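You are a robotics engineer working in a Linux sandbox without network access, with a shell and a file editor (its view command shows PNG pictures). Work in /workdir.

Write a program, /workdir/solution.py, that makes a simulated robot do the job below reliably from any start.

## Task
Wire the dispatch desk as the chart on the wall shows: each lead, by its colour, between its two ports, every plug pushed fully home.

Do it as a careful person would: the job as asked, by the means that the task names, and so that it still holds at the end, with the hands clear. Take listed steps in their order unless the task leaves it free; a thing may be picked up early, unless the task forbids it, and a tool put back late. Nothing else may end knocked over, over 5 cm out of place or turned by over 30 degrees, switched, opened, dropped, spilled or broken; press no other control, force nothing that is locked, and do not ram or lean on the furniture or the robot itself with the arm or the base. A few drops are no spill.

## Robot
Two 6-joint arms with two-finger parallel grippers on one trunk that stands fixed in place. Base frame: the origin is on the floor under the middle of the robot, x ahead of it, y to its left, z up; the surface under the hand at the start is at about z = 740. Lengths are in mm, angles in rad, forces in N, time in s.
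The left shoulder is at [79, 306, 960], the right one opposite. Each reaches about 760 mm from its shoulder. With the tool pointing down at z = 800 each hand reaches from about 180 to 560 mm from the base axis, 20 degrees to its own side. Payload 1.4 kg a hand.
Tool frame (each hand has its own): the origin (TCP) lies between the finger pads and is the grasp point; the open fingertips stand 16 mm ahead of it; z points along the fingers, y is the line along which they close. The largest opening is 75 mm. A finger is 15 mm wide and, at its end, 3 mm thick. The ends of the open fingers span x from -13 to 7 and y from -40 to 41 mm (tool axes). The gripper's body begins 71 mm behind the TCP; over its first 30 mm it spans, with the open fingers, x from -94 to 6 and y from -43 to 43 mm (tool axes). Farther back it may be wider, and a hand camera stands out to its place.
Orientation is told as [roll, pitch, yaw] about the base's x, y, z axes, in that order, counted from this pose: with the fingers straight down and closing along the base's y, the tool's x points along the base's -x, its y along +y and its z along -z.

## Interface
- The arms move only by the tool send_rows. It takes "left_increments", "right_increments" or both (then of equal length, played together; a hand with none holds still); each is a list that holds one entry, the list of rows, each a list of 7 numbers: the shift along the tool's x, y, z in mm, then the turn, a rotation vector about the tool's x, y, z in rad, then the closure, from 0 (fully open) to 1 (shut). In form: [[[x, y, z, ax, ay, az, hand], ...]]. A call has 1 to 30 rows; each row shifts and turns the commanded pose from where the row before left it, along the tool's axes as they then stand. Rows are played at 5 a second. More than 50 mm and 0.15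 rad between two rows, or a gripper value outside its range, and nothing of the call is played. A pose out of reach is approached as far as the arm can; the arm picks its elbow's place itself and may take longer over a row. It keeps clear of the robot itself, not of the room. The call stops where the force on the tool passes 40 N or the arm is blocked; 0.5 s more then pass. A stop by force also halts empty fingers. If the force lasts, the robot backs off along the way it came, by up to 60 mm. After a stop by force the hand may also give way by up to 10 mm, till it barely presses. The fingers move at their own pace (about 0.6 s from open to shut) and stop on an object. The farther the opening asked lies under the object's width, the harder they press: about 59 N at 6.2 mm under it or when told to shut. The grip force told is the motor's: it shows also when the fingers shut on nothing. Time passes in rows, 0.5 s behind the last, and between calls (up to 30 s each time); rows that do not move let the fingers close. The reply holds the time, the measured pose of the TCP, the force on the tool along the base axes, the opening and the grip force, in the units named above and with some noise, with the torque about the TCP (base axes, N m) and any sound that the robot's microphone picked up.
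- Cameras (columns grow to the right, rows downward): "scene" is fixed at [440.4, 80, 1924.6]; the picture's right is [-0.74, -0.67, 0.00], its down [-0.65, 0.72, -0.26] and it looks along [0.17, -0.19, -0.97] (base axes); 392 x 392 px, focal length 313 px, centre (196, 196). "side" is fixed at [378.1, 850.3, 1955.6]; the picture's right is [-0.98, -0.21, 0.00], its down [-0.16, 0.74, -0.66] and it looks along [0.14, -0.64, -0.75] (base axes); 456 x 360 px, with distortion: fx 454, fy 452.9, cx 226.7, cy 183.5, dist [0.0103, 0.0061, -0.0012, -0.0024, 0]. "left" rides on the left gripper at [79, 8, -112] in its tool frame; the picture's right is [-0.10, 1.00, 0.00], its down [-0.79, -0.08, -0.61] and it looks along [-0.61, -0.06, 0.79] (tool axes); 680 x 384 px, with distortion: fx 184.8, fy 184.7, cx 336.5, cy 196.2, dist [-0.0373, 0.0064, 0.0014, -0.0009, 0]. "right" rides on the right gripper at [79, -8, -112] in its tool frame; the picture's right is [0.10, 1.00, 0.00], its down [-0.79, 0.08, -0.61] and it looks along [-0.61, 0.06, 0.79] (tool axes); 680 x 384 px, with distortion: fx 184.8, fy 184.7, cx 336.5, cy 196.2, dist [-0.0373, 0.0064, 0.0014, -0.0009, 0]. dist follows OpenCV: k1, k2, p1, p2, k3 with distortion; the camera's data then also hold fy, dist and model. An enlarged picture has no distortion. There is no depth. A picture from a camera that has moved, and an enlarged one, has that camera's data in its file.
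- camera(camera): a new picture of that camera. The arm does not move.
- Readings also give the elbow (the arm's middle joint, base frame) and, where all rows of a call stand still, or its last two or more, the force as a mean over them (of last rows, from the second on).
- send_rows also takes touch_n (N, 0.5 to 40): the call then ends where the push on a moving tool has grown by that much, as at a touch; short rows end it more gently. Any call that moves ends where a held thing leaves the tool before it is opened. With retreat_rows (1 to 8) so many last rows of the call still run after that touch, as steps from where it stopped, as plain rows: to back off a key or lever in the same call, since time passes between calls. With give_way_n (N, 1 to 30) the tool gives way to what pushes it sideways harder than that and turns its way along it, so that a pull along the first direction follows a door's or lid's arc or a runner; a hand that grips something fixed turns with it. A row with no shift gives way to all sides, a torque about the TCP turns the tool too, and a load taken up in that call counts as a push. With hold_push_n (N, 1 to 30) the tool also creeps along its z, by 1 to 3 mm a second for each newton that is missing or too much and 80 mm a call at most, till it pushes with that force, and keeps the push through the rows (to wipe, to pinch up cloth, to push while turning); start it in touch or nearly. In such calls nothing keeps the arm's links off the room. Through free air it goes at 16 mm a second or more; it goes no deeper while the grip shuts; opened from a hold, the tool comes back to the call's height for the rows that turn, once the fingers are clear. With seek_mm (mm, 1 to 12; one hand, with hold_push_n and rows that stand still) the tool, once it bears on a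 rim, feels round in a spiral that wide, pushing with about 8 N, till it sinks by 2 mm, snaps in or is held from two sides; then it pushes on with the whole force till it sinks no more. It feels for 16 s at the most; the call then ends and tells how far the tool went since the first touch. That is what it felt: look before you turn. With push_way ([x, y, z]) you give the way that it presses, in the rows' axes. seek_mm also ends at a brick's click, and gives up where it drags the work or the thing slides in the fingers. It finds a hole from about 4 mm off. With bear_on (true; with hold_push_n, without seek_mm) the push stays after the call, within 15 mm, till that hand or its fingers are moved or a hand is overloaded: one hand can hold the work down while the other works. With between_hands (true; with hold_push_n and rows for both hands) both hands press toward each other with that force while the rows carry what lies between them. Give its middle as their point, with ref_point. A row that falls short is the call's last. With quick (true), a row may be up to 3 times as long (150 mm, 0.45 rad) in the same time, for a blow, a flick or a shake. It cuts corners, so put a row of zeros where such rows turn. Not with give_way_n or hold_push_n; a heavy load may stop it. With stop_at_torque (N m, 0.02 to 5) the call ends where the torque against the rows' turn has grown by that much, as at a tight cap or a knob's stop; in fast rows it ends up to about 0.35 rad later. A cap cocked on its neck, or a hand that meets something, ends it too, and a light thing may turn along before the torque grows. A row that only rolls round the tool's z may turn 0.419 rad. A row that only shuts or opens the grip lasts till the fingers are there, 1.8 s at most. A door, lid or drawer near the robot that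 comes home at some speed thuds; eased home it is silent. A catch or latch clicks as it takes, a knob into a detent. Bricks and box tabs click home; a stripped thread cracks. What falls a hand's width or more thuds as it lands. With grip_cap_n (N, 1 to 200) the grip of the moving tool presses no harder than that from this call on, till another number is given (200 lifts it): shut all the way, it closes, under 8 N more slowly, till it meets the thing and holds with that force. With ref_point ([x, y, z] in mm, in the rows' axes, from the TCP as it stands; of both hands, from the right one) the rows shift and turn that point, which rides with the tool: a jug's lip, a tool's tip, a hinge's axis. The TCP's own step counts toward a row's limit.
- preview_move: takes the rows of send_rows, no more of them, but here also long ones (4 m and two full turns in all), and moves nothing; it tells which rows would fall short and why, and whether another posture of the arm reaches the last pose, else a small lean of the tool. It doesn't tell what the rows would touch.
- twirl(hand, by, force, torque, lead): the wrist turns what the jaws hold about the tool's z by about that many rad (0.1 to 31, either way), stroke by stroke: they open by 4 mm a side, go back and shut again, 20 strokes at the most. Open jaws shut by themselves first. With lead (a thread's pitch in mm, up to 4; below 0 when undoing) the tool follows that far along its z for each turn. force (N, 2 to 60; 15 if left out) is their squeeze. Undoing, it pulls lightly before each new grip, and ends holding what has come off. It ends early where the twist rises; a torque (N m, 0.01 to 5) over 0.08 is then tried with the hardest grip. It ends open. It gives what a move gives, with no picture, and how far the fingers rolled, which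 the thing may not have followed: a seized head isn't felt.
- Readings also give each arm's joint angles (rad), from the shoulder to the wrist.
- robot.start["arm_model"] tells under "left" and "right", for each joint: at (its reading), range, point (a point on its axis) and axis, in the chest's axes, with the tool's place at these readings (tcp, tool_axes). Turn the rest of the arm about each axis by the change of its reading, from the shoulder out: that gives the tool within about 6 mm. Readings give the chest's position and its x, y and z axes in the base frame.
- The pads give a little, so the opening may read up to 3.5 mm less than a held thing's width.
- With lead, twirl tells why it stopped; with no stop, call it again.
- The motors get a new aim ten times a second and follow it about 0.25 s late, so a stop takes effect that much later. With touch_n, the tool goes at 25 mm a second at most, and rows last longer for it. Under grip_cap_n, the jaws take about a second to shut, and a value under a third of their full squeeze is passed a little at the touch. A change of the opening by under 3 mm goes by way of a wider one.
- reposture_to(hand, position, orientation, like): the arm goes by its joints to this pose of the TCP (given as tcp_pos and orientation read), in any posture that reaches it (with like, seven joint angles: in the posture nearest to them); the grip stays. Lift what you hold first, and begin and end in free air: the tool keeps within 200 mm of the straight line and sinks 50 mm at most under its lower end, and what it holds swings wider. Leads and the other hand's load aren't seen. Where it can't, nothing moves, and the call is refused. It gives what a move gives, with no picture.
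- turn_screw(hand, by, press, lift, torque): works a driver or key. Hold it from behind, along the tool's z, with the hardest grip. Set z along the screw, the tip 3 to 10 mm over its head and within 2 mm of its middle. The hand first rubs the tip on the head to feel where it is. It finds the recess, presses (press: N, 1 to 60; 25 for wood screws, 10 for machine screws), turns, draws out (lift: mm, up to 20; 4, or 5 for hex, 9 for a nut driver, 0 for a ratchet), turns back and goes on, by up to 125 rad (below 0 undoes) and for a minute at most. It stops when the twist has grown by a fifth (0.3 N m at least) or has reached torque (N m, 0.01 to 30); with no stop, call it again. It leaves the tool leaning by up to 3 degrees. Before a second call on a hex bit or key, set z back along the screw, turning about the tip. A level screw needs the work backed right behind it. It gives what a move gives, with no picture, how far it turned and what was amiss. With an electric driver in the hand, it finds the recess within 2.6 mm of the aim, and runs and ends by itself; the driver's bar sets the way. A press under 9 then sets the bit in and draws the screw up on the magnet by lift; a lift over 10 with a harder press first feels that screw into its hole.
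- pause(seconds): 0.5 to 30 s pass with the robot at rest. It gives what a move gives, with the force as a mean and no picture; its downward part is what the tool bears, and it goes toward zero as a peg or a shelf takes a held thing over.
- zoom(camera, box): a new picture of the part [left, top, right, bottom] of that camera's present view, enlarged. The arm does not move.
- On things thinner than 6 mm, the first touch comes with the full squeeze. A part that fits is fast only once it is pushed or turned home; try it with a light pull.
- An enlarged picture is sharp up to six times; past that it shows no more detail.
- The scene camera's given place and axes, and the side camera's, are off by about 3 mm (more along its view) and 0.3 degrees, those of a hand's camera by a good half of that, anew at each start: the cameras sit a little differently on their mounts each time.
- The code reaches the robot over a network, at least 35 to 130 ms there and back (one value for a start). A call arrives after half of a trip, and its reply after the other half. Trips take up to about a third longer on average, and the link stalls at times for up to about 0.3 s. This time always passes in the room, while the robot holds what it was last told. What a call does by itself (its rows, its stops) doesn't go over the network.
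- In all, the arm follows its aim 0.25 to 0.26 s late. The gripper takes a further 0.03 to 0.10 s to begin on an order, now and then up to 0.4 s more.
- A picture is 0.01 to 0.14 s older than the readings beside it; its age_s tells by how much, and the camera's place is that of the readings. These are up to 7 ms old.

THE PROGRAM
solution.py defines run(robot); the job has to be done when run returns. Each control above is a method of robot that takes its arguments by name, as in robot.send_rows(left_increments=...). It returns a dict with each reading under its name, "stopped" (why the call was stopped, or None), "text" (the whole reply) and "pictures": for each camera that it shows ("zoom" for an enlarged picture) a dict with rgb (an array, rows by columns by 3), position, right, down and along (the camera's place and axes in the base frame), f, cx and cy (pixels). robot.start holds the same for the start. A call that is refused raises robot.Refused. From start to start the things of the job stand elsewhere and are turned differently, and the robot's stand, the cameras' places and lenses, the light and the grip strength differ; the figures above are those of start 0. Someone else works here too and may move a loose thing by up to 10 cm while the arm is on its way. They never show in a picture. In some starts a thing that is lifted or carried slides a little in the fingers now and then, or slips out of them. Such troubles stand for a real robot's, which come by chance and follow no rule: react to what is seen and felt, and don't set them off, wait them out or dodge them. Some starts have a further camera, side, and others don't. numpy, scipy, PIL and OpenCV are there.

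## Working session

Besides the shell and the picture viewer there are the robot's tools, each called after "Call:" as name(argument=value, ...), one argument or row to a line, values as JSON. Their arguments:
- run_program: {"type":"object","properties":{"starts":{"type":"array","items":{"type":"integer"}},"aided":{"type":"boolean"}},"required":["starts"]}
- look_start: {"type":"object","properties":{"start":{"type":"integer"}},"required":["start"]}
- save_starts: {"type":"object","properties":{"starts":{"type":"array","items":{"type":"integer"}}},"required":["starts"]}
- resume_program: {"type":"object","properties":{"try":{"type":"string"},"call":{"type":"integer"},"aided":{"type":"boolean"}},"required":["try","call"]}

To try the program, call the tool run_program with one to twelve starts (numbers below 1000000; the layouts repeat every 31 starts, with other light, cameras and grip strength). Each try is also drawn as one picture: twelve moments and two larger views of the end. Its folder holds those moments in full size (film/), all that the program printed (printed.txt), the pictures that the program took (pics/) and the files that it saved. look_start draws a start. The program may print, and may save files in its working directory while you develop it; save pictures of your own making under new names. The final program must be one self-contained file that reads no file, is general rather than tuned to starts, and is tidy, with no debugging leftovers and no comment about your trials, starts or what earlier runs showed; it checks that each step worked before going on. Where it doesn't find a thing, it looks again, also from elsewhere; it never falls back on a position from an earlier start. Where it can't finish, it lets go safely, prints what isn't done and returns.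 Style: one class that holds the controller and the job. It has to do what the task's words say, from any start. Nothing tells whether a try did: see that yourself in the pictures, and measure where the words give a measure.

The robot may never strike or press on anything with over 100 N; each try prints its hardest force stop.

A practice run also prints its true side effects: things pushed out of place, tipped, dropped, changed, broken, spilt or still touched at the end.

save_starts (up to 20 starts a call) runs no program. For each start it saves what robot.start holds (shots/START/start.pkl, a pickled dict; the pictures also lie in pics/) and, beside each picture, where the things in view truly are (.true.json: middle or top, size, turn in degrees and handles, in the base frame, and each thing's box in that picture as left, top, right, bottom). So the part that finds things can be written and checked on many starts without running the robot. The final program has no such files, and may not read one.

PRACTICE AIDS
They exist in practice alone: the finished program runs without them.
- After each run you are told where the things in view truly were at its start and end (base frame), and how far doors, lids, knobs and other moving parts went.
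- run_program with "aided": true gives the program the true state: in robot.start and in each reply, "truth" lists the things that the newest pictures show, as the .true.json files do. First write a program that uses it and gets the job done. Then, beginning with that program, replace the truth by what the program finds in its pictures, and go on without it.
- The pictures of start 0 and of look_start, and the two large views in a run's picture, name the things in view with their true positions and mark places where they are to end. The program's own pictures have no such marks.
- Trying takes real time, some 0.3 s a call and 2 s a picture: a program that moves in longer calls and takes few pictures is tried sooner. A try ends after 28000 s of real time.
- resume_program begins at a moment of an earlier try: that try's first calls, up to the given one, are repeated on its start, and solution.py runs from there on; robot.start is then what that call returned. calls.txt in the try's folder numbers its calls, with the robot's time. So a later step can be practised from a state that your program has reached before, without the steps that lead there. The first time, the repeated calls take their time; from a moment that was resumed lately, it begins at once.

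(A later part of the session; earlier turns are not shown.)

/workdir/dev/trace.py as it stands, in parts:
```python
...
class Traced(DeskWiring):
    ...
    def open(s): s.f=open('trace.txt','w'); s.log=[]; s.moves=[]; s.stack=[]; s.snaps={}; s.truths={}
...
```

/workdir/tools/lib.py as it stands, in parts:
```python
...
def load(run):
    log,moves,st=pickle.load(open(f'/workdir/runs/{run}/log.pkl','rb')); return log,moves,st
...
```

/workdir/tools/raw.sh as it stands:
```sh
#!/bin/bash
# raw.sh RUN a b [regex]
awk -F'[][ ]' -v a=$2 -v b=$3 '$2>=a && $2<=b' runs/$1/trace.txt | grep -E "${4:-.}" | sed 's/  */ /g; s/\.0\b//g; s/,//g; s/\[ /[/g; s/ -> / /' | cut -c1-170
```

Call:
run_program(
  starts=[1024,2017,3010,4003,5027,6020,7013,8011,9035,10029,11013,12037],
  aided=true,
)

```text
start 1024: the program ran to its end; ended at 887 s after 688 calls; force stops 0; side effects: none; picture: runs/023_start1024/film.png
truly, at the start (base frame, mm): white lead middle [292.0, -78.0, 743.0]; white plug middle [313.0, 66.0, 746.0], turned -12.0 degrees; white plug middle [289.0, -222.0, 745.0], turned -177.0 degrees; red lead middle [312.0, -20.0, 743.0]; red plug middle [295.0, 155.0, 746.0], turned 5.0 degrees; red plug middle [331.0, -195.0, 746.0], turned -174.0 degrees; yellow lead middle [376.0, -10.0, 743.0]; yellow plug middle [376.0, 138.0, 746.0], turned 0.0 degrees; yellow plug middle [376.0, -157.0, 746.0], turned -180.0 degrees; black lead middle [409.0, 26.0, 743.0]; black plug middle [411.0, 212.0, 746.0], turned -1.0 degrees; black plug middle [405.0, -159.0, 746.0], turned 179.0 degrees; green lead middle [470.0, -22.0, 742.0]; green plug middle [469.0, 227.0, 745.0], turned 0.0 degrees; green plug middle [472.0, -273.0, 745.0], turned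 -180.0 degrees; brown order box left inner wall middle [395.0, -330.0, 741.0], turned to -0.0 degrees (shut 90.0, open 0.0)
truly, at the end (base frame, mm): white lead middle [425.0, -111.0, 773.0]; white plug middle [505.0, -65.0, 780.0], turned -89.0 degrees; white plug middle [497.0, -172.0, 780.0], turned -94.0 degrees; red lead middle [422.0, 270.0, 762.0]; red plug middle [522.0, 302.0, 780.0], turned -91.0 degrees; red plug middle [506.0, 220.0, 780.0], turned -90.0 degrees; yellow lead middle [427.0, 97.0, 767.0]; yellow plug middle [507.0, 130.0, 780.0], turned -89.0 degrees; yellow plug middle [507.0, 64.0, 780.0], turned -89.0 degrees; black lead middle [413.0, 103.0, 761.0]; black plug middle [506.0, 175.0, 780.0], turned -90.0 degrees; black plug middle [506.0, 22.0, 780.0], turned -90.0 degrees; green lead middle [430.0, 171.0, 767.0]; green plug middle [521.0, 361.0, 780.0], turned -86.0 degrees; green plug middle [505.0, -21.0, 780.0], turned -91.0 degrees; brown order box front wall middle [325.0, -488.0, 741.0], turned to 0.0 degrees (shut 90.0, open 0.0)
truly, parts that move: brown order box left inner wall turns from 90 (shut) to 0 (open) degrees: -0 at the start, -0 to -0 on the way, -0 at the end; brown order box front wall turns from 90 (shut) to 0 (open) degrees: 0 at the start, 0 to 0 on the way, 0 at the end

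start 2017: the program ran to its end; ended at 1302 s after 886 calls; force stops 0; side effects: none; picture: runs/023_start2017/film.png
truly, at the start (base frame, mm): white lead middle [255.0, -112.0, 743.0]; white plug middle [259.0, 33.0, 745.0], turned -1.0 degrees; white plug middle [252.0, -256.0, 745.0], turned 179.0 degrees; red lead middle [302.0, -137.0, 743.0]; red plug middle [292.0, 38.0, 746.0], turned 4.0 degrees; red plug middle [315.0, -313.0, 746.0], turned -176.0 degrees; yellow lead middle [326.0, -70.0, 743.0]; yellow plug middle [326.0, 77.0, 746.0], turned 0.0 degrees; yellow plug middle [325.0, -218.0, 746.0], turned 180.0 degrees; black lead middle [356.0, -106.0, 743.0]; black plug middle [363.0, 80.0, 746.0], turned -2.0 degrees; black plug middle [348.0, -292.0, 746.0], turned 178.0 degrees; green lead middle [410.0, -139.0, 742.0]; green plug middle [399.0, 110.0, 745.0], turned 2.0 degrees; green plug middle [421.0, -390.0, 745.0], turned -178.0 degrees; postal scale middle [537.0, -269.0, 780.0], turned -89.0 degrees
truly, at the end (base frame, mm): white lead middle [372.0, -214.0, 772.0]; white plug middle [455.0, -164.0, 780.0], turned -90.0 degrees; white plug middle [440.0, -271.0, 780.0], turned -89.0 degrees; red lead middle [351.0, 134.0, 764.0]; red plug middle [432.0, 184.0, 780.0], turned -72.0 degrees; red plug middle [456.0, 120.0, 780.0], turned -90.0 degrees; yellow lead middle [379.0, -10.0, 761.0]; yellow plug middle [457.0, 29.0, 780.0], turned -87.0 degrees; yellow plug middle [457.0, -36.0, 780.0], turned -88.0 degrees; black lead middle [362.0, 1.0, 761.0]; black plug middle [456.0, 75.0, 780.0], turned -89.0 degrees; black plug middle [456.0, -79.0, 780.0], turned -90.0 degrees; green lead middle [344.0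, 45.0, 761.0]; green plug middle [413.0, 241.0, 780.0], turned -72.0 degrees; green plug middle [455.0, -121.0, 780.0], turned -91.0 degrees; brown order box left front ear middle [276.0, -493.0, 741.0], turned to -0.0 degrees (shut 90.0, open 0.0)
truly, parts that move: brown order box left front ear turns from 90 (shut) to 0 (open) degrees: -0 at the start, -0 to -0 on the way, -0 at the end; brown order box left inner wall turns from 90 (shut) to 0 (open) degrees: -0 at the start, -0 to -0 on the way, -0 at the end
Setback: the black plug does not lie as it was seen.
Setback: the black plug does not lie as it was seen.
Setback: the black plug does not lie as it was seen.
Setback: the black plug does not lie as it was seen.
Setback: something lies under the fingers.
Setback: something lies under the fingers.
Setback: something held the left arm back.

start 3010: the program ran to its end; ended at 819 s after 619 calls; force stops 0; side effects: none; picture: runs/023_start3010/film.png
truly, at the start (base frame, mm): white lead middle [285.0, -188.0, 743.0]; white plug middle [276.0, -43.0, 745.0], turned 4.0 degrees; white plug middle [294.0, -333.0, 745.0], turned -176.0 degrees; red lead middle [351.0, -279.0, 743.0]; red plug middle [335.0, -104.0, 746.0], turned 6.0 degrees; red plug middle [369.0, -454.0, 746.0], turned -174.0 degrees; yellow lead middle [376.0, -210.0, 743.0]; yellow plug middle [376.0, -63.0, 746.0], turned 0.0 degrees; yellow plug middle [376.0, -357.0, 746.0], turned 180.0 degrees; black lead middle [408.0, -210.0, 743.0]; black plug middle [407.0, -24.0, 746.0], turned 0.0 degrees; black plug middle [407.0, -396.0, 746.0], turned 180.0 degrees; green lead middle [475.0, -176.0, 742.0]; green plug middle [479.0, 73.0, 745.0], turned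 -1.0 degrees; green plug middle [471.0, -427.0, 745.0], turned 179.0 degrees; brown order box left inner wall middle [395.0, -530.0, 741.0], turned to -0.0 degrees (shut 90.0, open 0.0)
truly, at the end (base frame, mm): white lead middle [430.0, -312.0, 771.0]; white plug middle [505.0, -265.0, 780.0], turned -90.0 degrees; white plug middle [507.0, -369.0, 780.0], turned -93.0 degrees; red lead middle [412.0, 54.0, 762.0]; red plug middle [505.0, 93.0, 780.0], turned -82.0 degrees; red plug middle [506.0, 20.0, 780.0], turned -91.0 degrees; yellow lead middle [427.0, -100.0, 766.0]; yellow plug middle [507.0, -70.0, 780.0], turned -91.0 degrees; yellow plug middle [507.0, -136.0, 780.0], turned -89.0 degrees; black lead middle [423.0, -106.0, 763.0]; black plug middle [506.0, -25.0, 780.0], turned -89.0 degrees; black plug middle [506.0, -179.0, 780.0], turned -89.0 degrees; green lead middle [415.0, -38.0, 756.0]; green plug middle [496.0, 152.0, 780.0], turned -80.0 degrees; green plug middle [505.0, -221.0, 780.0], turned -91.0 degrees; brown order box left front ear middle [326.0, -593.0, 741.0], turned to -0.0 degrees (shut 90.0, open 0.0)
truly, parts that move: brown order box left inner wall turns from 90 (shut) to 0 (open) degrees: -0 at the start, -0 to -0 on the way, -0 at the end; brown order box left front ear turns from 90 (shut) to 0 (open) degrees: -0 at the start, -0 to -0 on the way, -0 at the end

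start 4003: the program ran to its end; ended at 1218 s after 922 calls; force stops 0; side effects: none; picture: runs/023_start4003/film.png
truly, at the start (base frame, mm): white lead middle [364.0, -45.0, 744.0]; white plug middle [378.0, 98.0, 745.0], turned -13.0 degrees; white plug middle [390.0, -185.0, 747.0], turned -159.0 degrees; red lead middle [343.0, -202.0, 745.0]; red plug middle [445.0, -72.0, 746.0], turned -56.0 degrees; red plug middle [303.0, -370.0, 746.0], turned 175.0 degrees; yellow lead middle [376.0, -160.0, 743.0]; yellow plug middle [376.0, -12.0, 746.0], turned 0.0 degrees; yellow plug middle [376.0, -307.0, 746.0], turned -180.0 degrees; black lead middle [464.0, -134.0, 743.0]; black plug middle [463.0, 52.0, 746.0], turned 0.0 degrees; black plug middle [462.0, -320.0, 746.0], turned 180.0 degrees; green lead middle [315.0, -48.0, 742.0]; green plug middle [360.0, 197.0, 745.0], turned -8.0 degrees; green plug middle [280.0, -294.0, 745.0], turned -176.0 degrees; brown order box left inner wall middle [395.0, -480.0, 741.0], turned to -0.0 degrees (shut 90.0, open 0.0)
truly, at the end (base frame, mm): white lead middle [458.0, -221.0, 772.0]; white plug middle [505.0, -214.0, 780.0], turned -92.0 degrees; white plug middle [496.0, -314.0, 780.0], turned -101.0 degrees; red lead middle [426.0, 70.0, 767.0]; red plug middle [497.0, 152.0, 780.0], turned 88.0 degrees; red plug middle [506.0, 70.0, 780.0], turned -106.0 degrees; yellow lead middle [455.0, -99.0, 777.0]; yellow plug middle [507.0, -21.0, 780.0], turned -86.0 degrees; yellow plug middle [507.0, -86.0, 780.0], turned -87.0 degrees; black lead middle [439.0, -82.0, 756.0]; black plug middle [506.0, 25.0, 780.0], turned -89.0 degrees; black plug middle [506.0, -129.0, 779.0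], turned 75.0 degrees; green lead middle [418.0, 19.0, 763.0]; green plug middle [496.0, 212.0, 780.0], turned -89.0 degrees; green plug middle [506.0, -171.0, 780.0], turned -90.0 degrees; brown order box left front ear middle [326.0, -543.0, 741.0], turned to -0.0 degrees (shut 90.0, open 0.0)
truly, parts that move: brown order box left inner wall turns from 90 (shut) to 0 (open) degrees: -0 at the start, -0 to -0 on the way, -0 at the end; brown order box left front ear turns from 90 (shut) to 0 (open) degrees: -0 at the start, -0 to -0 on the way, -0 at the end
Setback: something held the right arm back.
Setback: something held the left arm back.

start 5027: the program ran to its end; ended at 913 s after 712 calls; force stops 0; side effects: none; picture: runs/023_start5027/film.png
truly, at the start (base frame, mm): white lead middle [253.0, -72.0, 743.0]; white plug middle [250.0, 74.0, 745.0], turned 2.0 degrees; white plug middle [250.0, -216.0, 745.0], turned 176.0 degrees; red lead middle [275.0, -124.0, 743.0]; red plug middle [291.0, 51.0, 746.0], turned -5.0 degrees; red plug middle [259.0, -299.0, 746.0], turned 170.0 degrees; yellow lead middle [326.0, -110.0, 743.0]; yellow plug middle [326.0, 37.0, 746.0], turned 0.0 degrees; yellow plug middle [326.0, -257.0, 746.0], turned 180.0 degrees; black lead middle [360.0, -112.0, 743.0]; black plug middle [357.0, 73.0, 746.0], turned 1.0 degrees; black plug middle [360.0, -298.0, 746.0], turned -180.0 degrees; green lead middle [398.0, -111.0, 742.0]; green plug middle [402.0, 138.0, 745.0], turned -1.0 degrees; green plug middle [394.0, -361.0, 745.0], turned 179.0 degrees; postal scale middle [550.0, -265.0, 780.0], turned -90.0 degrees
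truly, at the end (base frame, mm): white lead middle [378.0, -211.0, 772.0]; white plug middle [455.0, -165.0, 780.0], turned -90.0 degrees; white plug middle [454.0, -265.0, 780.0], turned -90.0 degrees; red lead middle [353.0, 152.0, 763.0]; red plug middle [437.0, 197.0, 780.0], turned -84.0 degrees; red plug middle [456.0, 120.0, 780.0], turned -90.0 degrees; yellow lead middle [376.0, -3.0, 770.0]; yellow plug middle [457.0, 30.0, 780.0], turned -90.0 degrees; yellow plug middle [457.0, -36.0, 780.0], turned -89.0 degrees; black lead middle [363.0, 2.0, 761.0]; black plug middle [456.0, 75.0, 780.0], turned -90.0 degrees; black plug middle [456.0, -78.0, 780.0], turned -91.0 degrees; green lead middle [357.0, 61.0, 763.0]; green plug middle [429.0, 256.0, 780.0], turned -81.0 degrees; green plug middle [456.0, -121.0, 780.0], turned -90.0 degrees; brown order box left front ear middle [276.0, -493.0, 741.0], turned to -0.0 degrees (shut 90.0, open 0.0)
truly, parts that move: brown order box left front ear turns from 90 (shut) to 0 (open) degrees: -0 at the start, -0 to -0 on the way, -0 at the end; brown order box left inner wall turns from 90 (shut) to 0 (open) degrees: -0 at the start, -0 to -0 on the way, -0 at the end

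start 6020: the program ran to its end; ended at 1035 s after 808 calls; force stops 0; side effects: none; picture: runs/023_start6020/film.png
truly, at the start (base frame, mm): white lead middle [240.0, -80.0, 743.0]; white plug middle [242.0, 66.0, 745.0], turned -1.0 degrees; white plug middle [239.0, -224.0, 745.0], turned 179.0 degrees; red lead middle [393.0, -74.0, 744.0]; red plug middle [356.0, 96.0, 746.0], turned 4.0 degrees; red plug middle [459.0, -237.0, 746.0], turned -153.0 degrees; yellow lead middle [326.0, -160.0, 743.0]; yellow plug middle [325.0, -13.0, 746.0], turned 2.0 degrees; yellow plug middle [326.0, -307.0, 746.0], turned 180.0 degrees; black lead middle [363.0, -179.0, 743.0]; black plug middle [338.0, 5.0, 746.0], turned 14.0 degrees; black plug middle [367.0, -364.0, 746.0], turned -180.0 degrees; green lead middle [419.0, -213.0, 742.0]; green plug middle [406.0, 36.0, 745.0], turned 3.0 degrees; green plug middle [429.0, -463.0, 745.0], turned -177.0 degrees; brown order box left inner wall middle [345.0, -480.0, 741.0], turned to -0.0 degrees (shut 90.0, open 0.0)
truly, at the end (base frame, mm): white lead middle [372.0, -261.0, 770.0]; white plug middle [455.0, -215.0, 780.0], turned -89.0 degrees; white plug middle [441.0, -320.0, 779.0], turned -91.0 degrees; red lead middle [357.0, 88.0, 761.0]; red plug middle [443.0, 137.0, 780.0], turned -73.0 degrees; red plug middle [456.0, 70.0, 780.0], turned -89.0 degrees; yellow lead middle [377.0, -53.0, 766.0]; yellow plug middle [457.0, -20.0, 780.0], turned -89.0 degrees; yellow plug middle [458.0, -86.0, 780.0], turned -90.0 degrees; black lead middle [362.0, -60.0, 763.0]; black plug middle [456.0, 25.0, 780.0], turned 85.0 degrees; black plug middle [454.0, -129.0, 779.0], turned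 -90.0 degrees; green lead middle [350.0, 6.0, 760.0]; green plug middle [423.0, 190.0, 780.0], turned -65.0 degrees; green plug middle [455.0, -172.0, 780.0], turned -89.0 degrees; brown order box left front ear middle [276.0, -543.0, 741.0], turned to -0.0 degrees (shut 90.0, open 0.0)
truly, parts that move: brown order box left inner wall turns from 90 (shut) to 0 (open) degrees: -0 at the start, -0 to -0 on the way, -0 at the end; brown order box left front ear turns from 90 (shut) to 0 (open) degrees: -0 at the start, -0 to -0 on the way, -0 at the end
Setback: something held the right arm back.

start 7013: the program ran to its end; ended at 920 s after 675 calls; force stops 0; side effects: none; picture: runs/023_start7013/film.png
truly, at the start (base frame, mm): white lead middle [244.0, 1.0, 743.0]; white plug middle [244.0, 146.0, 745.0], turned 0.0 degrees; white plug middle [244.0, -144.0, 745.0], turned -180.0 degrees; red lead middle [268.0, 45.0, 743.0]; red plug middle [258.0, 221.0, 746.0], turned 4.0 degrees; red plug middle [279.0, -130.0, 746.0], turned -176.0 degrees; yellow lead middle [326.0, -60.0, 743.0]; yellow plug middle [326.0, 87.0, 746.0], turned 0.0 degrees; yellow plug middle [326.0, -207.0, 746.0], turned 180.0 degrees; black lead middle [360.0, -40.0, 743.0]; black plug middle [361.0, 146.0, 746.0], turned -1.0 degrees; black plug middle [357.0, -226.0, 746.0], turned 179.0 degrees; green lead middle [395.0, -27.0, 742.0]; green plug middle [374.0, 222.0, 745.0], turned 5.0 degrees; green plug middle [417.0, -276.0, 745.0], turned -175.0 degrees; postal scale middle [550.0, -215.0, 780.0], turned -90.0 degrees
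truly, at the end (base frame, mm): white lead middle [378.0, -160.0, 773.0]; white plug middle [455.0, -115.0, 780.0], turned -90.0 degrees; white plug middle [454.0, -215.0, 780.0], turned -90.0 degrees; red lead middle [363.0, 211.0, 764.0]; red plug middle [456.0, 245.0, 780.0], turned -90.0 degrees; red plug middle [456.0, 170.0, 780.0], turned -90.0 degrees; yellow lead middle [376.0, 48.0, 771.0]; yellow plug middle [457.0, 80.0, 780.0], turned -90.0 degrees; yellow plug middle [457.0, 14.0, 780.0], turned -89.0 degrees; black lead middle [363.0, 51.0, 760.0]; black plug middle [456.0, 125.0, 780.0], turned -89.0 degrees; black plug middle [456.0, -28.0, 780.0], turned -90.0 degrees; green lead middle [371.0, 117.0, 765.0]; green plug middle [454.0, 305.0, 780.0], turned -89.0 degrees; green plug middle [456.0, -71.0, 780.0], turned -90.0 degrees; brown order box left front ear middle [276.0, -443.0, 741.0], turned to -0.0 degrees (shut 90.0, open 0.0)
truly, parts that move: brown order box left front ear turns from 90 (shut) to 0 (open) degrees: -0 at the start, -0 to -0 on the way, -0 at the end; brown order box left inner wall turns from 90 (shut) to 0 (open) degrees: -0 at the start, -0 to -0 on the way, -0 at the end

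start 8011: the program ran to its end; ended at 1051 s after 783 calls; force stops 0; side effects: none; picture: runs/023_start8011/film.png
truly, at the start (base frame, mm): white lead middle [303.0, 3.0, 743.0]; white plug middle [293.0, 148.0, 745.0], turned 4.0 degrees; white plug middle [314.0, -141.0, 745.0], turned -176.0 degrees; red lead middle [331.0, -35.0, 743.0]; red plug middle [328.0, 141.0, 746.0], turned 1.0 degrees; red plug middle [336.0, -211.0, 746.0], turned -179.0 degrees; yellow lead middle [376.0, -10.0, 743.0]; yellow plug middle [376.0, 137.0, 746.0], turned 0.0 degrees; yellow plug middle [376.0, -157.0, 746.0], turned 180.0 degrees; black lead middle [432.0, -73.0, 744.0]; black plug middle [486.0, 105.0, 746.0], turned -14.0 degrees; black plug middle [394.0, -254.0, 746.0], turned 177.0 degrees; green lead middle [453.0, -60.0, 742.0]; green plug middle [441.0, 187.0, 745.0], turned -2.0 degrees; green plug middle [465.0, -309.0, 745.0], turned -177.0 degrees; postal scale middle [571.0, -170.0, 780.0], turned -90.0 degrees
truly, at the end (base frame, mm): white lead middle [415.0, -109.0, 773.0]; white plug middle [505.0, -64.0, 780.0], turned -90.0 degrees; white plug middle [475.0, -171.0, 780.0], turned -89.0 degrees; red lead middle [410.0, 260.0, 761.0]; red plug middle [500.0, 295.0, 780.0], turned -90.0 degrees; red plug middle [506.0, 220.0, 780.0], turned -90.0 degrees; yellow lead middle [427.0, 98.0, 768.0]; yellow plug middle [507.0, 130.0, 780.0], turned -90.0 degrees; yellow plug middle [507.0, 64.0, 780.0], turned -89.0 degrees; black lead middle [418.0, 81.0, 762.0]; black plug middle [506.0, 175.0, 779.0], turned 88.0 degrees; black plug middle [506.0, 21.0, 780.0], turned 91.0 degrees; green lead middle [420.0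, 162.0, 762.0]; green plug middle [498.0, 355.0, 780.0], turned -89.0 degrees; green plug middle [505.0, -21.0, 780.0], turned -92.0 degrees; brown order box front wall middle [324.0, -488.0, 741.0], turned to 0.0 degrees (shut 90.0, open 0.0)
truly, parts that move: brown order box front wall turns from 90 (shut) to 0 (open) degrees: 0 at the start, 0 to 0 on the way, 0 at the end; brown order box left inner wall turns from 90 (shut) to 0 (open) degrees: -0 at the start, -0 to -0 on the way, -0 at the end; brown order box left front ear turns from 90 (shut) to 0 (open) degrees: -0 at the start, -0 to -0 on the way, -0 at the end
Setback: the black plug slipped out of the fingers.
Setback: something lies under the fingers.

start 9035: the program ran to its end; ended at 1624 s after 1264 calls; force stops 0; side effects: none; picture: runs/023_start9035/film.png
truly, at the start (base frame, mm): white lead middle [263.0, -178.0, 743.0]; white plug middle [261.0, -32.0, 745.0], turned 1.0 degrees; white plug middle [265.0, -322.0, 745.0], turned -179.0 degrees; red lead middle [294.0, -160.0, 743.0]; red plug middle [295.0, 16.0, 746.0], turned 0.0 degrees; red plug middle [295.0, -336.0, 746.0], turned -180.0 degrees; yellow lead middle [326.0, -160.0, 743.0]; yellow plug middle [326.0, -13.0, 746.0], turned 1.0 degrees; yellow plug middle [326.0, -307.0, 746.0], turned 180.0 degrees; black lead middle [345.0, -146.0, 745.0]; black plug middle [332.0, 25.0, 746.0], turned 24.0 degrees; black plug middle [244.0, -277.0, 746.0], turned 118.0 degrees; green lead middle [356.0, -154.0, 742.0]; green plug middle [363.0, 94.0, 745.0], turned -5.0 degrees; green plug middle [360.0, -404.0, 745.0], turned 177.0 degrees; brown order box left inner wall middle [345.0, -480.0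, 741.0], turned to -0.0 degrees (shut 90.0, open 0.0)
truly, at the end (base frame, mm): white lead middle [362.0, -252.0, 771.0]; white plug middle [455.0, -214.0, 780.0], turned -90.0 degrees; white plug middle [417.0, -317.0, 779.0], turned -94.0 degrees; red lead middle [367.0, 114.0, 760.0]; red plug middle [465.0, 148.0, 779.0], turned -89.0 degrees; red plug middle [454.0, 70.0, 780.0], turned -89.0 degrees; yellow lead middle [346.0, -59.0, 761.0]; yellow plug middle [311.0, 38.0, 749.0], turned 3.0 degrees; yellow plug middle [457.0, -85.0, 780.0], turned -91.0 degrees; black lead middle [363.0, -46.0, 760.0]; black plug middle [456.0, 25.0, 780.0], turned -91.0 degrees; black plug middle [456.0, -129.0, 780.0], turned -89.0 degrees; green lead middle [378.0, 16.0, 757.0]; green plug middle [463.0, 206.0, 779.0], turned -85.0 degrees; green plug middle [455.0, -171.0, 780.0], turned -91.0 degrees; brown order box left front ear middle [276.0, -543.0, 741.0], turned to -0.0 degrees (shut 90.0, open 0.0)
truly, parts that move: brown order box left inner wall turns from 90 (shut) to 0 (open) degrees: -0 at the start, -0 to -0 on the way, -0 at the end; brown order box left front ear turns from 90 (shut) to 0 (open) degrees: -0 at the start, -0 to -0 on the way, -0 at the end; brown order box left wall top turns from 90 (shut) to 0 (open) degrees: -0 at the start, -0 to -0 on the way, -0 at the end
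Setback: the green plug slipped out of the fingers.
Setback: something held the right arm back.
Not done: the yellow lead has not snapped into the power's NET port.

start 10029: the program ran to its end; ended at 1257 s after 968 calls; force stops 0; side effects: none; picture: runs/023_start10029/film.png
truly, at the start (base frame, mm): white lead middle [446.0, -51.0, 743.0]; white plug middle [400.0, 86.0, 745.0], turned 17.0 degrees; white plug middle [488.0, -189.0, 745.0], turned -167.0 degrees; red lead middle [471.0, -197.0, 745.0]; red plug middle [455.0, -22.0, 747.0], turned 3.0 degrees; red plug middle [480.0, -371.0, 746.0], turned -179.0 degrees; yellow lead middle [377.0, -157.0, 743.0]; yellow plug middle [377.0, -10.0, 746.0], turned 0.0 degrees; yellow plug middle [378.0, -305.0, 746.0], turned -180.0 degrees; black lead middle [408.0, -160.0, 743.0]; black plug middle [407.0, 26.0, 746.0], turned 1.0 degrees; black plug middle [407.0, -346.0, 746.0], turned 180.0 degrees; green lead middle [450.0, -56.0, 744.0]; green plug middle [417.0, 191.0, 745.0], turned 6.0 degrees; green plug middle [493.0, -302.0, 746.0], turned -166.0 degrees; brown order box left inner wall middle [395.0, -480.0, 741.0], turned to -0.0 degrees (shut 90.0, open 0.0)
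truly, at the end (base frame, mm): white lead middle [428.0, -261.0, 766.0]; white plug middle [506.0, -215.0, 780.0], turned -90.0 degrees; white plug middle [498.0, -322.0, 780.0], turned -88.0 degrees; red lead middle [410.0, 99.0, 763.0]; red plug middle [500.0, 144.0, 780.0], turned -91.0 degrees; red plug middle [505.0, 70.0, 780.0], turned 66.0 degrees; yellow lead middle [427.0, -40.0, 767.0]; yellow plug middle [506.0, -19.0, 780.0], turned -93.0 degrees; yellow plug middle [507.0, -85.0, 780.0], turned -91.0 degrees; black lead middle [413.0, -57.0, 763.0]; black plug middle [506.0, 25.0, 780.0], turned -90.0 degrees; black plug middle [503.0, -128.0, 779.0], turned -88.0 degrees; green lead middle [417.0, 15.0, 756.0]; green plug middle [497.0, 203.0, 780.0], turned -88.0 degrees; green plug middle [505.0, -170.0, 779.0], turned -94.0 degrees; brown order box left front ear middle [326.0, -543.0, 741.0], turned to -0.0 degrees (shut 90.0, open 0.0)
truly, parts that move: brown order box left inner wall turns from 90 (shut) to 0 (open) degrees: -0 at the start, -0 to -0 on the way, -0 at the end; brown order box left front ear turns from 90 (shut) to 0 (open) degrees: -0 at the start, -0 to -0 on the way, -0 at the end
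Setback: the red plug has slid in the fingers.
Setback: something held the right arm back.
Setback: something held the right arm back.
Setback: something held the right arm back.
Setback: the fingers did not close on the white plug.
Setback: something held the right arm back.

start 11013: the program ran to its end; ended at 832 s after 625 calls; force stops 0; side effects: none; picture: runs/023_start11013/film.png
truly, at the start (base frame, mm): white lead middle [238.0, -115.0, 743.0]; white plug middle [244.0, 30.0, 745.0], turned -2.0 degrees; white plug middle [232.0, -260.0, 745.0], turned 178.0 degrees; red lead middle [285.0, -208.0, 743.0]; red plug middle [293.0, -33.0, 746.0], turned -2.0 degrees; red plug middle [279.0, -384.0, 746.0], turned 178.0 degrees; yellow lead middle [322.0, -62.0, 743.0]; yellow plug middle [327.0, 85.0, 746.0], turned -2.0 degrees; yellow plug middle [316.0, -210.0, 746.0], turned 178.0 degrees; black lead middle [386.0, -117.0, 744.0]; black plug middle [411.0, 67.0, 746.0], turned -6.0 degrees; black plug middle [371.0, -302.0, 746.0], turned -179.0 degrees; green lead middle [396.0, -99.0, 742.0]; green plug middle [363.0, 146.0, 745.0], turned 3.0 degrees; green plug middle [438.0, -344.0, 745.0], turned -171.0 degrees; brown order box left inner wall middle [345.0, -480.0, 741.0], turned to -0.0 degrees (shut 90.0, open 0.0)
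truly, at the end (base frame, mm): white lead middle [387.0, -265.0, 772.0]; white plug middle [455.0, -215.0, 780.0], turned -90.0 degrees; white plug middle [471.0, -322.0, 780.0], turned -94.0 degrees; red lead middle [361.0, 106.0, 762.0]; red plug middle [454.0, 144.0, 780.0], turned -85.0 degrees; red plug middle [456.0, 70.0, 780.0], turned -90.0 degrees; yellow lead middle [376.0, -53.0, 770.0]; yellow plug middle [457.0, -20.0, 780.0], turned -90.0 degrees; yellow plug middle [457.0, -86.0, 780.0], turned -90.0 degrees; black lead middle [363.0, -49.0, 760.0]; black plug middle [456.0, 25.0, 780.0], turned -89.0 degrees; black plug middle [456.0, -128.0, 780.0], turned -90.0 degrees; green lead middle [366.0, 14.0, 764.0]; green plug middle [448.0, 204.0, 780.0], turned -86.0 degrees; green plug middle [455.0, -171.0, 780.0], turned -91.0 degrees; brown order box left front ear middle [276.0, -543.0, 741.0], turned to -0.0 degrees (shut 90.0, open 0.0)
truly, parts that move: brown order box left inner wall turns from 90 (shut) to 0 (open) degrees: -0 at the start, -0 to -0 on the way, -0 at the end; brown order box left front ear turns from 90 (shut) to 0 (open) degrees: -0 at the start, -0 to -0 on the way, -0 at the end

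start 12037: the program ran to its end; ended at 1014 s after 770 calls; force stops 0; side effects: none; picture: runs/023_start12037/film.png
truly, at the start (base frame, mm): white lead middle [244.0, 8.0, 743.0]; white plug middle [240.0, 154.0, 745.0], turned 1.0 degrees; white plug middle [247.0, -136.0, 745.0], turned -179.0 degrees; red lead middle [352.0, -159.0, 743.0]; red plug middle [412.0, 6.0, 746.0], turned -20.0 degrees; red plug middle [295.0, -326.0, 746.0], turned 162.0 degrees; yellow lead middle [347.0, -100.0, 745.0]; yellow plug middle [326.0, 45.0, 746.0], turned 1.0 degrees; yellow plug middle [391.0, -241.0, 748.0], turned -158.0 degrees; black lead middle [373.0, -99.0, 744.0]; black plug middle [364.0, 86.0, 746.0], turned 1.0 degrees; black plug middle [366.0, -282.0, 746.0], turned 168.0 degrees; green lead middle [428.0, -36.0, 742.0]; green plug middle [430.0, 213.0, 745.0], turned -1.0 degrees; green plug middle [426.0, -287.0, 745.0], turned 179.0 degrees; postal scale middle [538.0, -269.0, 780.0], turned -92.0 degrees
truly, at the end (base frame, mm): white lead middle [373.0, -207.0, 771.0]; white plug middle [456.0, -165.0, 780.0], turned -89.0 degrees; white plug middle [442.0, -265.0, 780.0], turned -92.0 degrees; red lead middle [369.0, 168.0, 764.0]; red plug middle [469.0, 200.0, 780.0], turned -91.0 degrees; red plug middle [455.0, 121.0, 780.0], turned -92.0 degrees; yellow lead middle [377.0, -5.0, 765.0]; yellow plug middle [457.0, 31.0, 780.0], turned -92.0 degrees; yellow plug middle [458.0, -36.0, 780.0], turned -88.0 degrees; black lead middle [363.0, -2.0, 759.0]; black plug middle [455.0, 75.0, 780.0], turned -89.0 degrees; black plug middle [456.0, -79.0, 779.0], turned -90.0 degrees; green lead middle [375.0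, 69.0, 763.0]; green plug middle [467.0, 257.0, 779.0], turned -84.0 degrees; green plug middle [454.0, -119.0, 780.0], turned -98.0 degrees; brown order box left front ear middle [276.0, -493.0, 741.0], turned to -0.0 degrees (shut 90.0, open 0.0)
truly, parts that move: brown order box left front ear turns from 90 (shut) to 0 (open) degrees: -0 at the start, -0 to -0 on the way, -0 at the end; brown order box left inner wall turns from 90 (shut) to 0 (open) degrees: -0 at the start, -0 to -0 on the way, -0 at the end
Setback: something held the left arm back.
Setback: the fingers did not close on the red plug.
```

```bash
cd /workdir && python tools/story.py 023_start9035 023_start10029 | cut -c1-240
```

```text
023_start9035
28/90 find_devices -> 477.6 16:
31/90 black power R 20 0 14 0 10 116 326 21 113: h.86 d-1.3 w10.5 LAY 299 69 746 120 0 0 r 60  d0.6
57/132 black power R 40 0 19 0 10 0 300 68 116: h.93 d0.2 w10.5 m1.2. m1.2. m1.3. OK
96/190 black computer L 40 0 19 0 6 35 245 -254 -101: h.91 d-0.3 w10.1 m1.5. m0.7. m0.7. OK
138/248 yellow computer R 40 0 19 0 10 27 318 -312 -91: h.99 d-0.5 w13.3 m2.0. m1.9. m2.1 OK
189/306 yellow power R 40 0 23 0 6 CR 156 292 -15 81: h.99(p1 r-90) d0.7 d0.7 w10.9 LAY 320 37 749 60 0 -38 r 97  d1.5
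242/370 yellow power R 40 0 19 0 10 0 304 50 86: h.97(p-0 r-84) d0.9 w11.3 LAY 320 20 749 60 0 -38 r 123  d3.3
284/422 yellow power R 40 0 19 0 10 3 283 46 95: h.96(p7 r-56) h.95(p7 r-56) d0.2 w11.3 LAY 320 37 749 120 0 38 r 119  d6.1
331/480 yellow power R 40 0 19 0 10 0 317 60 92: h.97(p-2 r-89) d0.4 w11.3 LAY 320 37 749 120 0 38 r 128  d6.2
372/532 yellow power R 40 0 19 0 10 0 329 59 92: h.95(p-1 r-89) d0.1 w11.3 LAY 320 37 749 60 0 -38 r 118  d3.3
412/583 yellow power R 46 0 19 0 10 54 302 44 97: h.93(p-1 r-89) d1.2 w11.3 LAY 331 37 749 60 0 -38 r 141  d3.9
448/629 yellow power R 46 0 19 0 10 54 319 48 88: h.95(p1 r-89) d0.6 w11.3 LAY 320 37 749 120 0 38 r 130  d6
488/683 yellow power R 40 0 23 0 10 100 318 55 96: h.96(p-1 r-89) d0.4 w11.3 LAY 320 37 749 120 0 38 r 113  d5.7
531/737 yellow power R 46 0 19 0 10 54 329 63 94: h.95(p-1 r-89) d0.1 w11.3 LAY 320 37 749 60 0 -38 r 110  d4.2
569/786 yellow power R 40 0 23 0 10 100 307 45 94: h.96(p-1 r-90) d1 w11.3 LAY 309 37 749 60 0 -38 r 125  d4.2
605/834 yellow power R 46 0 19 0 10 56 292 47 102: h.94(p-1 r-89) d1.2 w11.3 LAY 320 37 749 120 0 38 r 112  d6.5
647/889 white scale R 40 0 19 0 10 16 257 -329 -89: h.99 d-0.3 w12.9 m2.0. m1.7. m1.6 OK
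703/952 white computer R 40 0 19 0 10 0 247 -110 106: h.83 d1.2 w15.6 m1.2. m1.6. m1.4.. m1.5. OK
773/1031 yellow power R 46 0 19 0 10 150 320 52 94: h.96(p-1 r-89) d0.9 w11.3 LAY 320 37 749 120 0 38 r 126  d7.6
814/1085 red printer R 46 0 19 0 10 6 281 12 92: h.98 d2.4 w10.1 m1.6. m1.6. m1.7. OK
872/1149 red power L 40 0 19 0 10 0 281 -102 -91: h.98 d0.3 w10.5 m2.1. m1.8. m1.9 OK
933/1216 green printer L -20 0 14 0 10 125 358 93 85: h.9 d-0.8 w12.9 LAY 375 241 745 40 0 0 l 103  d-3.9
974/1268 green printer L 40 0 19 0 10 0 375 247 52: h.99 d-1.2 w12.9 m2.1. m1.9. m2. OK
1028/1327 tug green 340.1 -222.4 : d-0.9 w2
1051/1357 green computer R 40 0 19 0 10 22 380 -172 -70: h d-1.4 w16 m1.8 ! ['stopped in row 1 (right hand): the held thing left the t !!the green plug slipped out of the fin
1074/1391 green computer R 40 0 19 0 10 60 382 -184 -66: h d-1.4 w16 m1.7. m1.8. m1.9. OK
1130/1452 yellow power R 40 0 19 0 10 0 291 74 118: h.95(p-1 r82) d1.2 w11.3 LAY 298 37 749 60 0 -38 r 139  d4.7
1171/1503 yellow power R 46 0 19 0 10 54 282 41 105: h.93(p-1 r77) d1.8 w11.3 LAY 320 37 749 60 0 -38 r 104  d4.6
1211/1554 yellow power R 46 0 19 0 10 150 306 41 90: h.93(p-1 r75) d1.6 w11.3 LAY 298 20 749 120 0 38 r 102  d9.2 !!something held the right arm back ! ['right hand out of reach, approached as far as the arm ca
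023_start10029
28/88 find_devices -> 508.5 16:
31/88 black power R 20 0 14 0 6 CR 177 398 30 91: h.81 d-3.4 d0.9 w10.5 LAY 356 50 746 80 0 0 r 46  d-0.7
74/145 black power R 40 0 19 0 10 0 351 51 81: h.9 d1.6 w10.3 m1.5. m1.4. m1.3. OK
112/199 green printer L 0 0 14 0 10 115 406 196 96: h.95 d-1.2 w13 LAY 366 205 745 40 0 0 l 68  d-1.6
151/248 green printer L 40 0 19 0 10 0 360 219 65: h.99 d-0.7 w12.7 m2.1. m2.2. m2.2 OK
208/313 green computer R 40 0 19 14 6 CR 207 489 -225 -58: h.92 h.88 d-1.3 d1.8 w16.2 m1.5. m1.4. m1.5. OK
267/383 black computer R 20 0 14 0 6 130 383 -264 -83: h.97 d-0.1 w10.5 LAY 421 -237 746 -60 0 0 r 151  d-0
298/422 black computer R 40 0 19 0 10 0 424 -231 -56: h.97 d0.4 w10.3 m0.9. m0.5. m0.4. OK
345/475 red printer R 46 0 19 0 10 103 444 -17 97: h.98 d2.9 w10.5 m1.7. m1.9. m1.9. MISS m1.5. m1.5. m1.9 !!the red plug has slid in the fingers LAY 377 188 746 20 0 0 r 145  d-0.9
447/586 red printer L 40 0 19 0 10 0 367 193 36: h.99 d-0.1 w10.5 m1.8. m1.8. m1.9 OK
495/641 red power R 20 0 7 0 6 133 414 -108 -55: h.83 d-1.2 w10.5 LAY 334 -50 746 -60 0 0 r 173  !!something held the right arm back d2.1
529/689 red power R 20 0 14 0 6 CR 149 361 -55 -60: h.94 d-0.8 d-0.2 w10.5 LAY 344 18 746 -60 0 0 r 125  !!something held the right arm back d-0.3
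569/744 red power L 20 0 14 0 6 CR 163 370 -40 -51: h.98 d-2.3 d0.1 w10.5 LAY 355 52 746 -60 0 0 l 100  d-1.9
609/797 red power L 40 0 19 0 10 0 329 4 -52: h.99 d0.7 w10.3 m1.8. m1.8. m1.8 OK
658/854 yellow power R 40 0 19 0 6 25 384 -5 94: h.98 d-0.2 w13.2 m1.9. m2. m2.0. OK
716/922 yellow computer L 40 0 19 0 10 0 349 -225 -97: h.98 d-0.1 w13.5 m1.9. m2.0. m2.1 OK
770/986 tug white 479.4 -184.8 : d-1.8 w1.6 !!something held the right arm back
796/1022 white scale R 46 0 23 0 6 CR 195 449 -132 -64: h.81 d2.3 d5.4 w0 !!the fingers did not close on the whit
820/1061 tug white 441.7 -136 74: d-1.4 w1.9 !!something held the right arm back
845/1098 white scale R 46 0 23 0 6 CR 237 452 -146 -41: h.67 d-1.1 d0.7 w12.7 m1.7. m1.4. m1.4. OK
906/1171 tug white 406.2 -81.5 74: d-0.5 w1.9
931/1205 white computer R 40 0 19 0 10 0 341 -138 81: h.85 d0.8 w15.9 m1.3. m1.5. m1.5 OK
```

```bash
cd /workdir && cat tools/maps.py; python tools/maps.py 023_start9035
```

```text
# top views of all surveys of a run: maps.py RUN [first last]
from fake import *
run=sys.argv[1]; log,moves,st=load(run); a,b=(map(int,sys.argv[2:4]) if len(sys.argv)>2 else (0,99999))
sc=[e for e in log if e['name']=='scene']; ims=[]
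for k in range(0,len(sc)-2,3):
    e=sc[k]
    if not a<=e['n']<=b: continue
    J,_=setup(e,st); c=J.device('computer')[:2,3]; pts=desk_points(c-(300,330),c+(40,470)); top=np.zeros(pts.shape,np.float32)
    for j in (0,2,1):
        p=pic(sc[k+j]); v=J.view('scene',p,camera_pose(p),'black'); t=seen_at(v,v.balanced,pts); top[t.any(2)]=t[t.any(2)]
    ims.append(label(cv2.resize(np.uint8(np.clip(top*200,0,255)),None,fx=.5,fy=.5,interpolation=cv2.INTER_AREA),str(e['n']+2)))
sheet(ims,4,'view/a.png')
```

View /workdir/view/a.png

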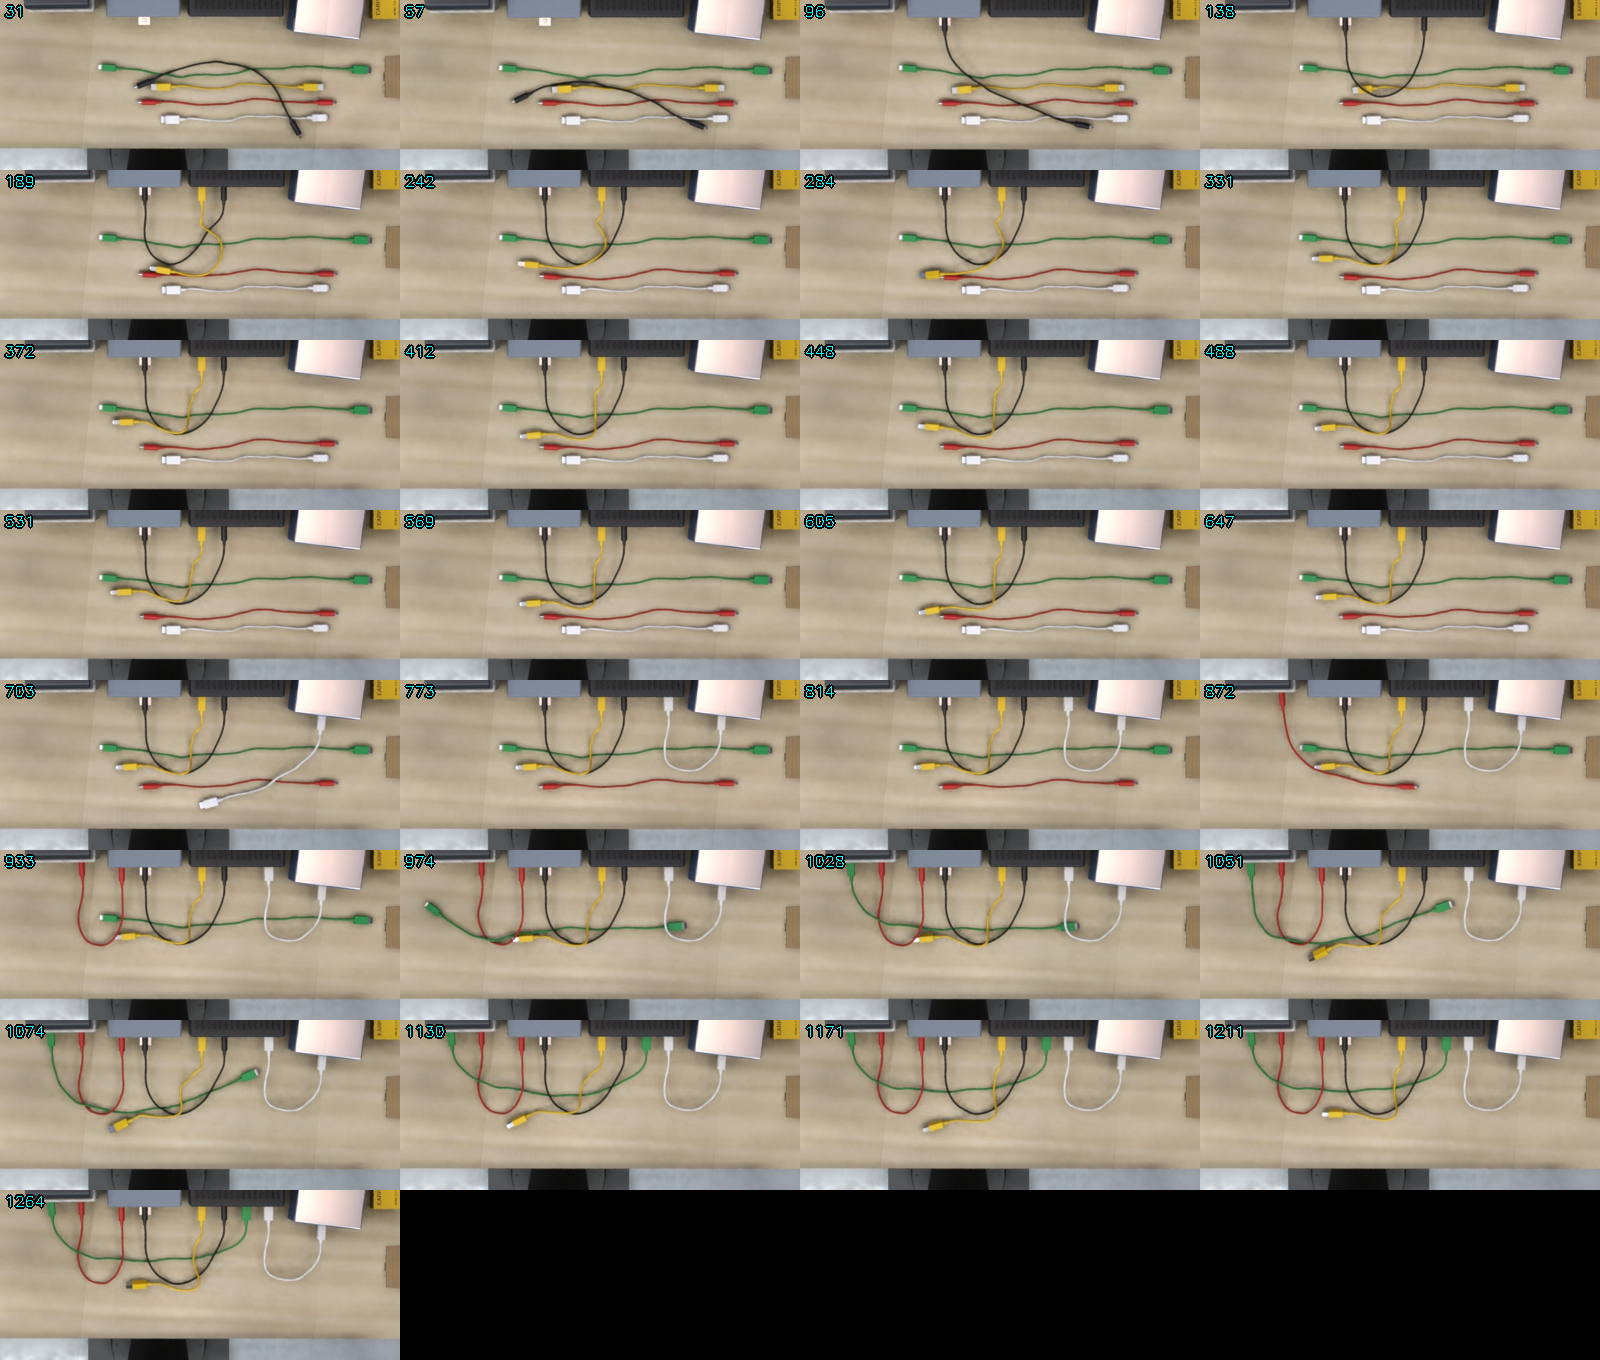

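```bash
cd /workdir
cat > tools/t72.py <<'E'
from lib import *
def hist(run,colour,near):
    T=pickle.load(open(f'runs/{run}/truths.pkl','rb')); last=None
    for n,t in T.items():
        P=[p for p in t if p['name']==colour+' plug' and np.linalg.norm(np.array(p['centre'])-near)<12]
        dev=[d['centre'][:2] for d in t if 'computer' in d['name']]
        if P:
            k=(P[0]['centre'],)
            if k!=last: print(n,P[0]['centre'],P[0]['yaw'],P[0].get('tilt'),dev,end=' | ')
            last=k
    print()
    return t
hist('023_start10029','black',(503,-128,779))
hist('023_start6020','black',(454,-129,779))
t=hist('023_start9035','red',(454,70,780))
print([x for x in t if 'yellow' in x['name']])
E
python tools/t72.py | sed 's/\.0//g'; tools/raw.sh 023_start10029 330 345 "feed|press|!|push"; cat tools/cond.py | head -20
```

```text
330 [492, -129, 782] -88 91 [[595, -150]] | 331 [495, -130, 781] -88 91 [[595, -150]] | 333 [497, -129, 780] -88 91 [[595, -150]] | 334 [498, -129, 780] -88 90 [[595, -150]] | 335 [499, -129, 780] -88 91 [[595, -150]] | 336 [500, -129, 780] -88 91 [[595, -150]] | 337 [501, -129, 779] -88 91 [[595, -150]] | 338 [505, -129, 779] -88 92 [[595, -150]] | 340 [505, -129, 780] -88 91 [[595, -150]] | 499 [505, -129, 779] -88 92 [[595, -150]] | 502 [505, -129, 778] -87 95 [[595, -150]] | 507 [505, -129, 780] -88 90 [[595, -150]] | 508 [505, -129, 781] -91 86 [[595, -150]] | 509 [505, -129, 782] -94 85 [[595, -150]] | 511 [505, -128, 781] -93 86 [[595, -150]] | 512 [505, -127, 782] -98 86 [[595, -150]] | 513 [505, -126, 782] -103 84 [[595, -150]] | 515 [504, -127, 781] -95 88 [[595, -150]] | 518 [504, -127, 780] -94 89 [[595, -150]] | 551 [505, -126, 781] -101 86 [[595, -150]] | 552 [505, -125, 782] -105 85 [[595, -150]] | 554 [504, -126, 781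] -101 87 [[595, -150]] | 562 [504, -127, 780] -95 90 [[595, -150]] | 749 [504, -128, 780] -92 90 [[595, -150]] | 799 [504, -128, 779] -88 93 [[595, -150]] | 800 [504, -129, 778] -82 97 [[595, -150]] | 801 [504, -129, 777] -80 98 [[595, -150]] | 803 [504, -129, 776] -77 101 [[595, -150]] | 808 [504, -129, 777] -80 98 [[595, -150]] | 811 [504, -129, 776] -80 100 [[595, -150]] | 815 [504, -129, 777] -81 99 [[595, -150]] | 816 [504, -129, 778] -85 95 [[595, -150]] | 832 [504, -129, 779] -86 94 [[595, -150]] | 835 [504, -129, 780] -88 91 [[595, -150]] | 837 [504, -130, 781] -88 88 [[595, -150]] | 840 [504, -129, 781] -89 89 [[595, -150]] | 850 [504, -129, 780] -89 89 [[595, -150]] | 852 [504, -129, 779] -88 91 [[595, -150]] | 858 [504, -128, 779] -88 92 [[595, -150]] | 861 [504, -128, 778] -88 95 [[595, -150]] | 863 [504, -128, 777] -86 97 [[595, -150]] | 864 [504, -128, 778] -86 97 [[595, -150]] | 865 [503, -128, 779] -88 93 [[595, -150]] | 
344 [443, -128, 781] -89 92 [[545, -150]] | 345 [445, -129, 779] -89 92 [[545, -150]] | 347 [447, -129, 779] -89 92 [[545, -150]] | 348 [448, -129, 779] -89 92 [[545, -150]] | 349 [449, -129, 779] -89 91 [[545, -150]] | 351 [450, -129, 779] -89 92 [[545, -150]] | 352 [451, -129, 779] -89 92 [[545, -150]] | 353 [454, -129, 779] -89 92 [[545, -150]] | 
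919 [444, 70, 781] -90 92 [] | 920 [446, 70, 779] -90 92 [] | 921 [448, 70, 779] -90 92 [] | 923 [450, 70, 779] -90 92 [] | 925 [451, 70, 779] -89 92 [] | 926 [454, 70, 779] -89 93 [] | 949 [454, 70, 780] -90 91 [] | 
[{'name': 'yellow lead', 'centre': [346, -59, 761], 'corners': [[302, -59, 763], [429, -85, 780], [434, -85, 780], [312, 14, 749]], 'top_z': 784}, {'name': 'yellow plug', 'centre': [311, 38, 749], 'size': [14, 12, 51], 'yaw': 3, 'tilt': 90, 'foot_top_z': [740, 759]}, {'name': 'yellow plug', 'centre': [457, -85, 780], 'size': [14, 12, 51], 'yaw': -91, 'tilt': 90, 'foot_top_z': [774, 786]}]
[334 463] feed [-0. -0.8 0.3] [-3.7 -1.4 2] TRUE [498 -129 780] yaw 2 tilt 90 dev [595 -150] 0 
[335 464] press F 5 [2.1 -1.6 1.9] [-0. -0.4 -0.1] [-2.4 0.5 -1.1] TRUE [499 -129 780] yaw 2 tilt 91 dev [595 -150] 0 
[336 465] press F 8 [3.2 -2.3 1.2] [0.1 -0.5 -0.1] [-7.2 -1 1.9] TRUE [500 -129 780] yaw 2 tilt 91 dev [595 -150] 0 
[337 465] press F 11 [4.6 -3.2 0.5] [0. -0.6 -0.2] [-10.4 -0.9 4.5] TRUE [501 -129 779] yaw 2 tilt 91 dev [595 -150] 0 
[338 466] ! ['heard: snap']
[338 466] press F 13 [8. -3.3 0.1] [0.4 -1. -0.3] [-8.9 1.7 4.9] TRUE [505 -129 779] yaw 2 tilt 92 dev [595 -150] 0 
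[339 467] press F 0 [6.5 -0.8 0.4] [0.4 -0.5 0.2] [0.9 0.9 -0.9] TRUE [505 -129 779] yaw 2 tilt 91 dev [595 -150] 0 
[339 467] push_home True 
import sys,re
L=open(f'runs/{sys.argv[1]}/trace.txt').read().split('\n'); a,b=map(int,sys.argv[2:4]); pat=sys.argv[4] if len(sys.argv)>4 else 'handle|SETBACK|!|push_home|resting|measure_hold ->'
for l in L:
    m=re.match(r'\[(\d+) ',l)
    if m and a<=int(m[1])<=b and re.search(pat,l): print(re.sub(r'\.0\b','',re.sub(r' +',' ',l))[:170])
```

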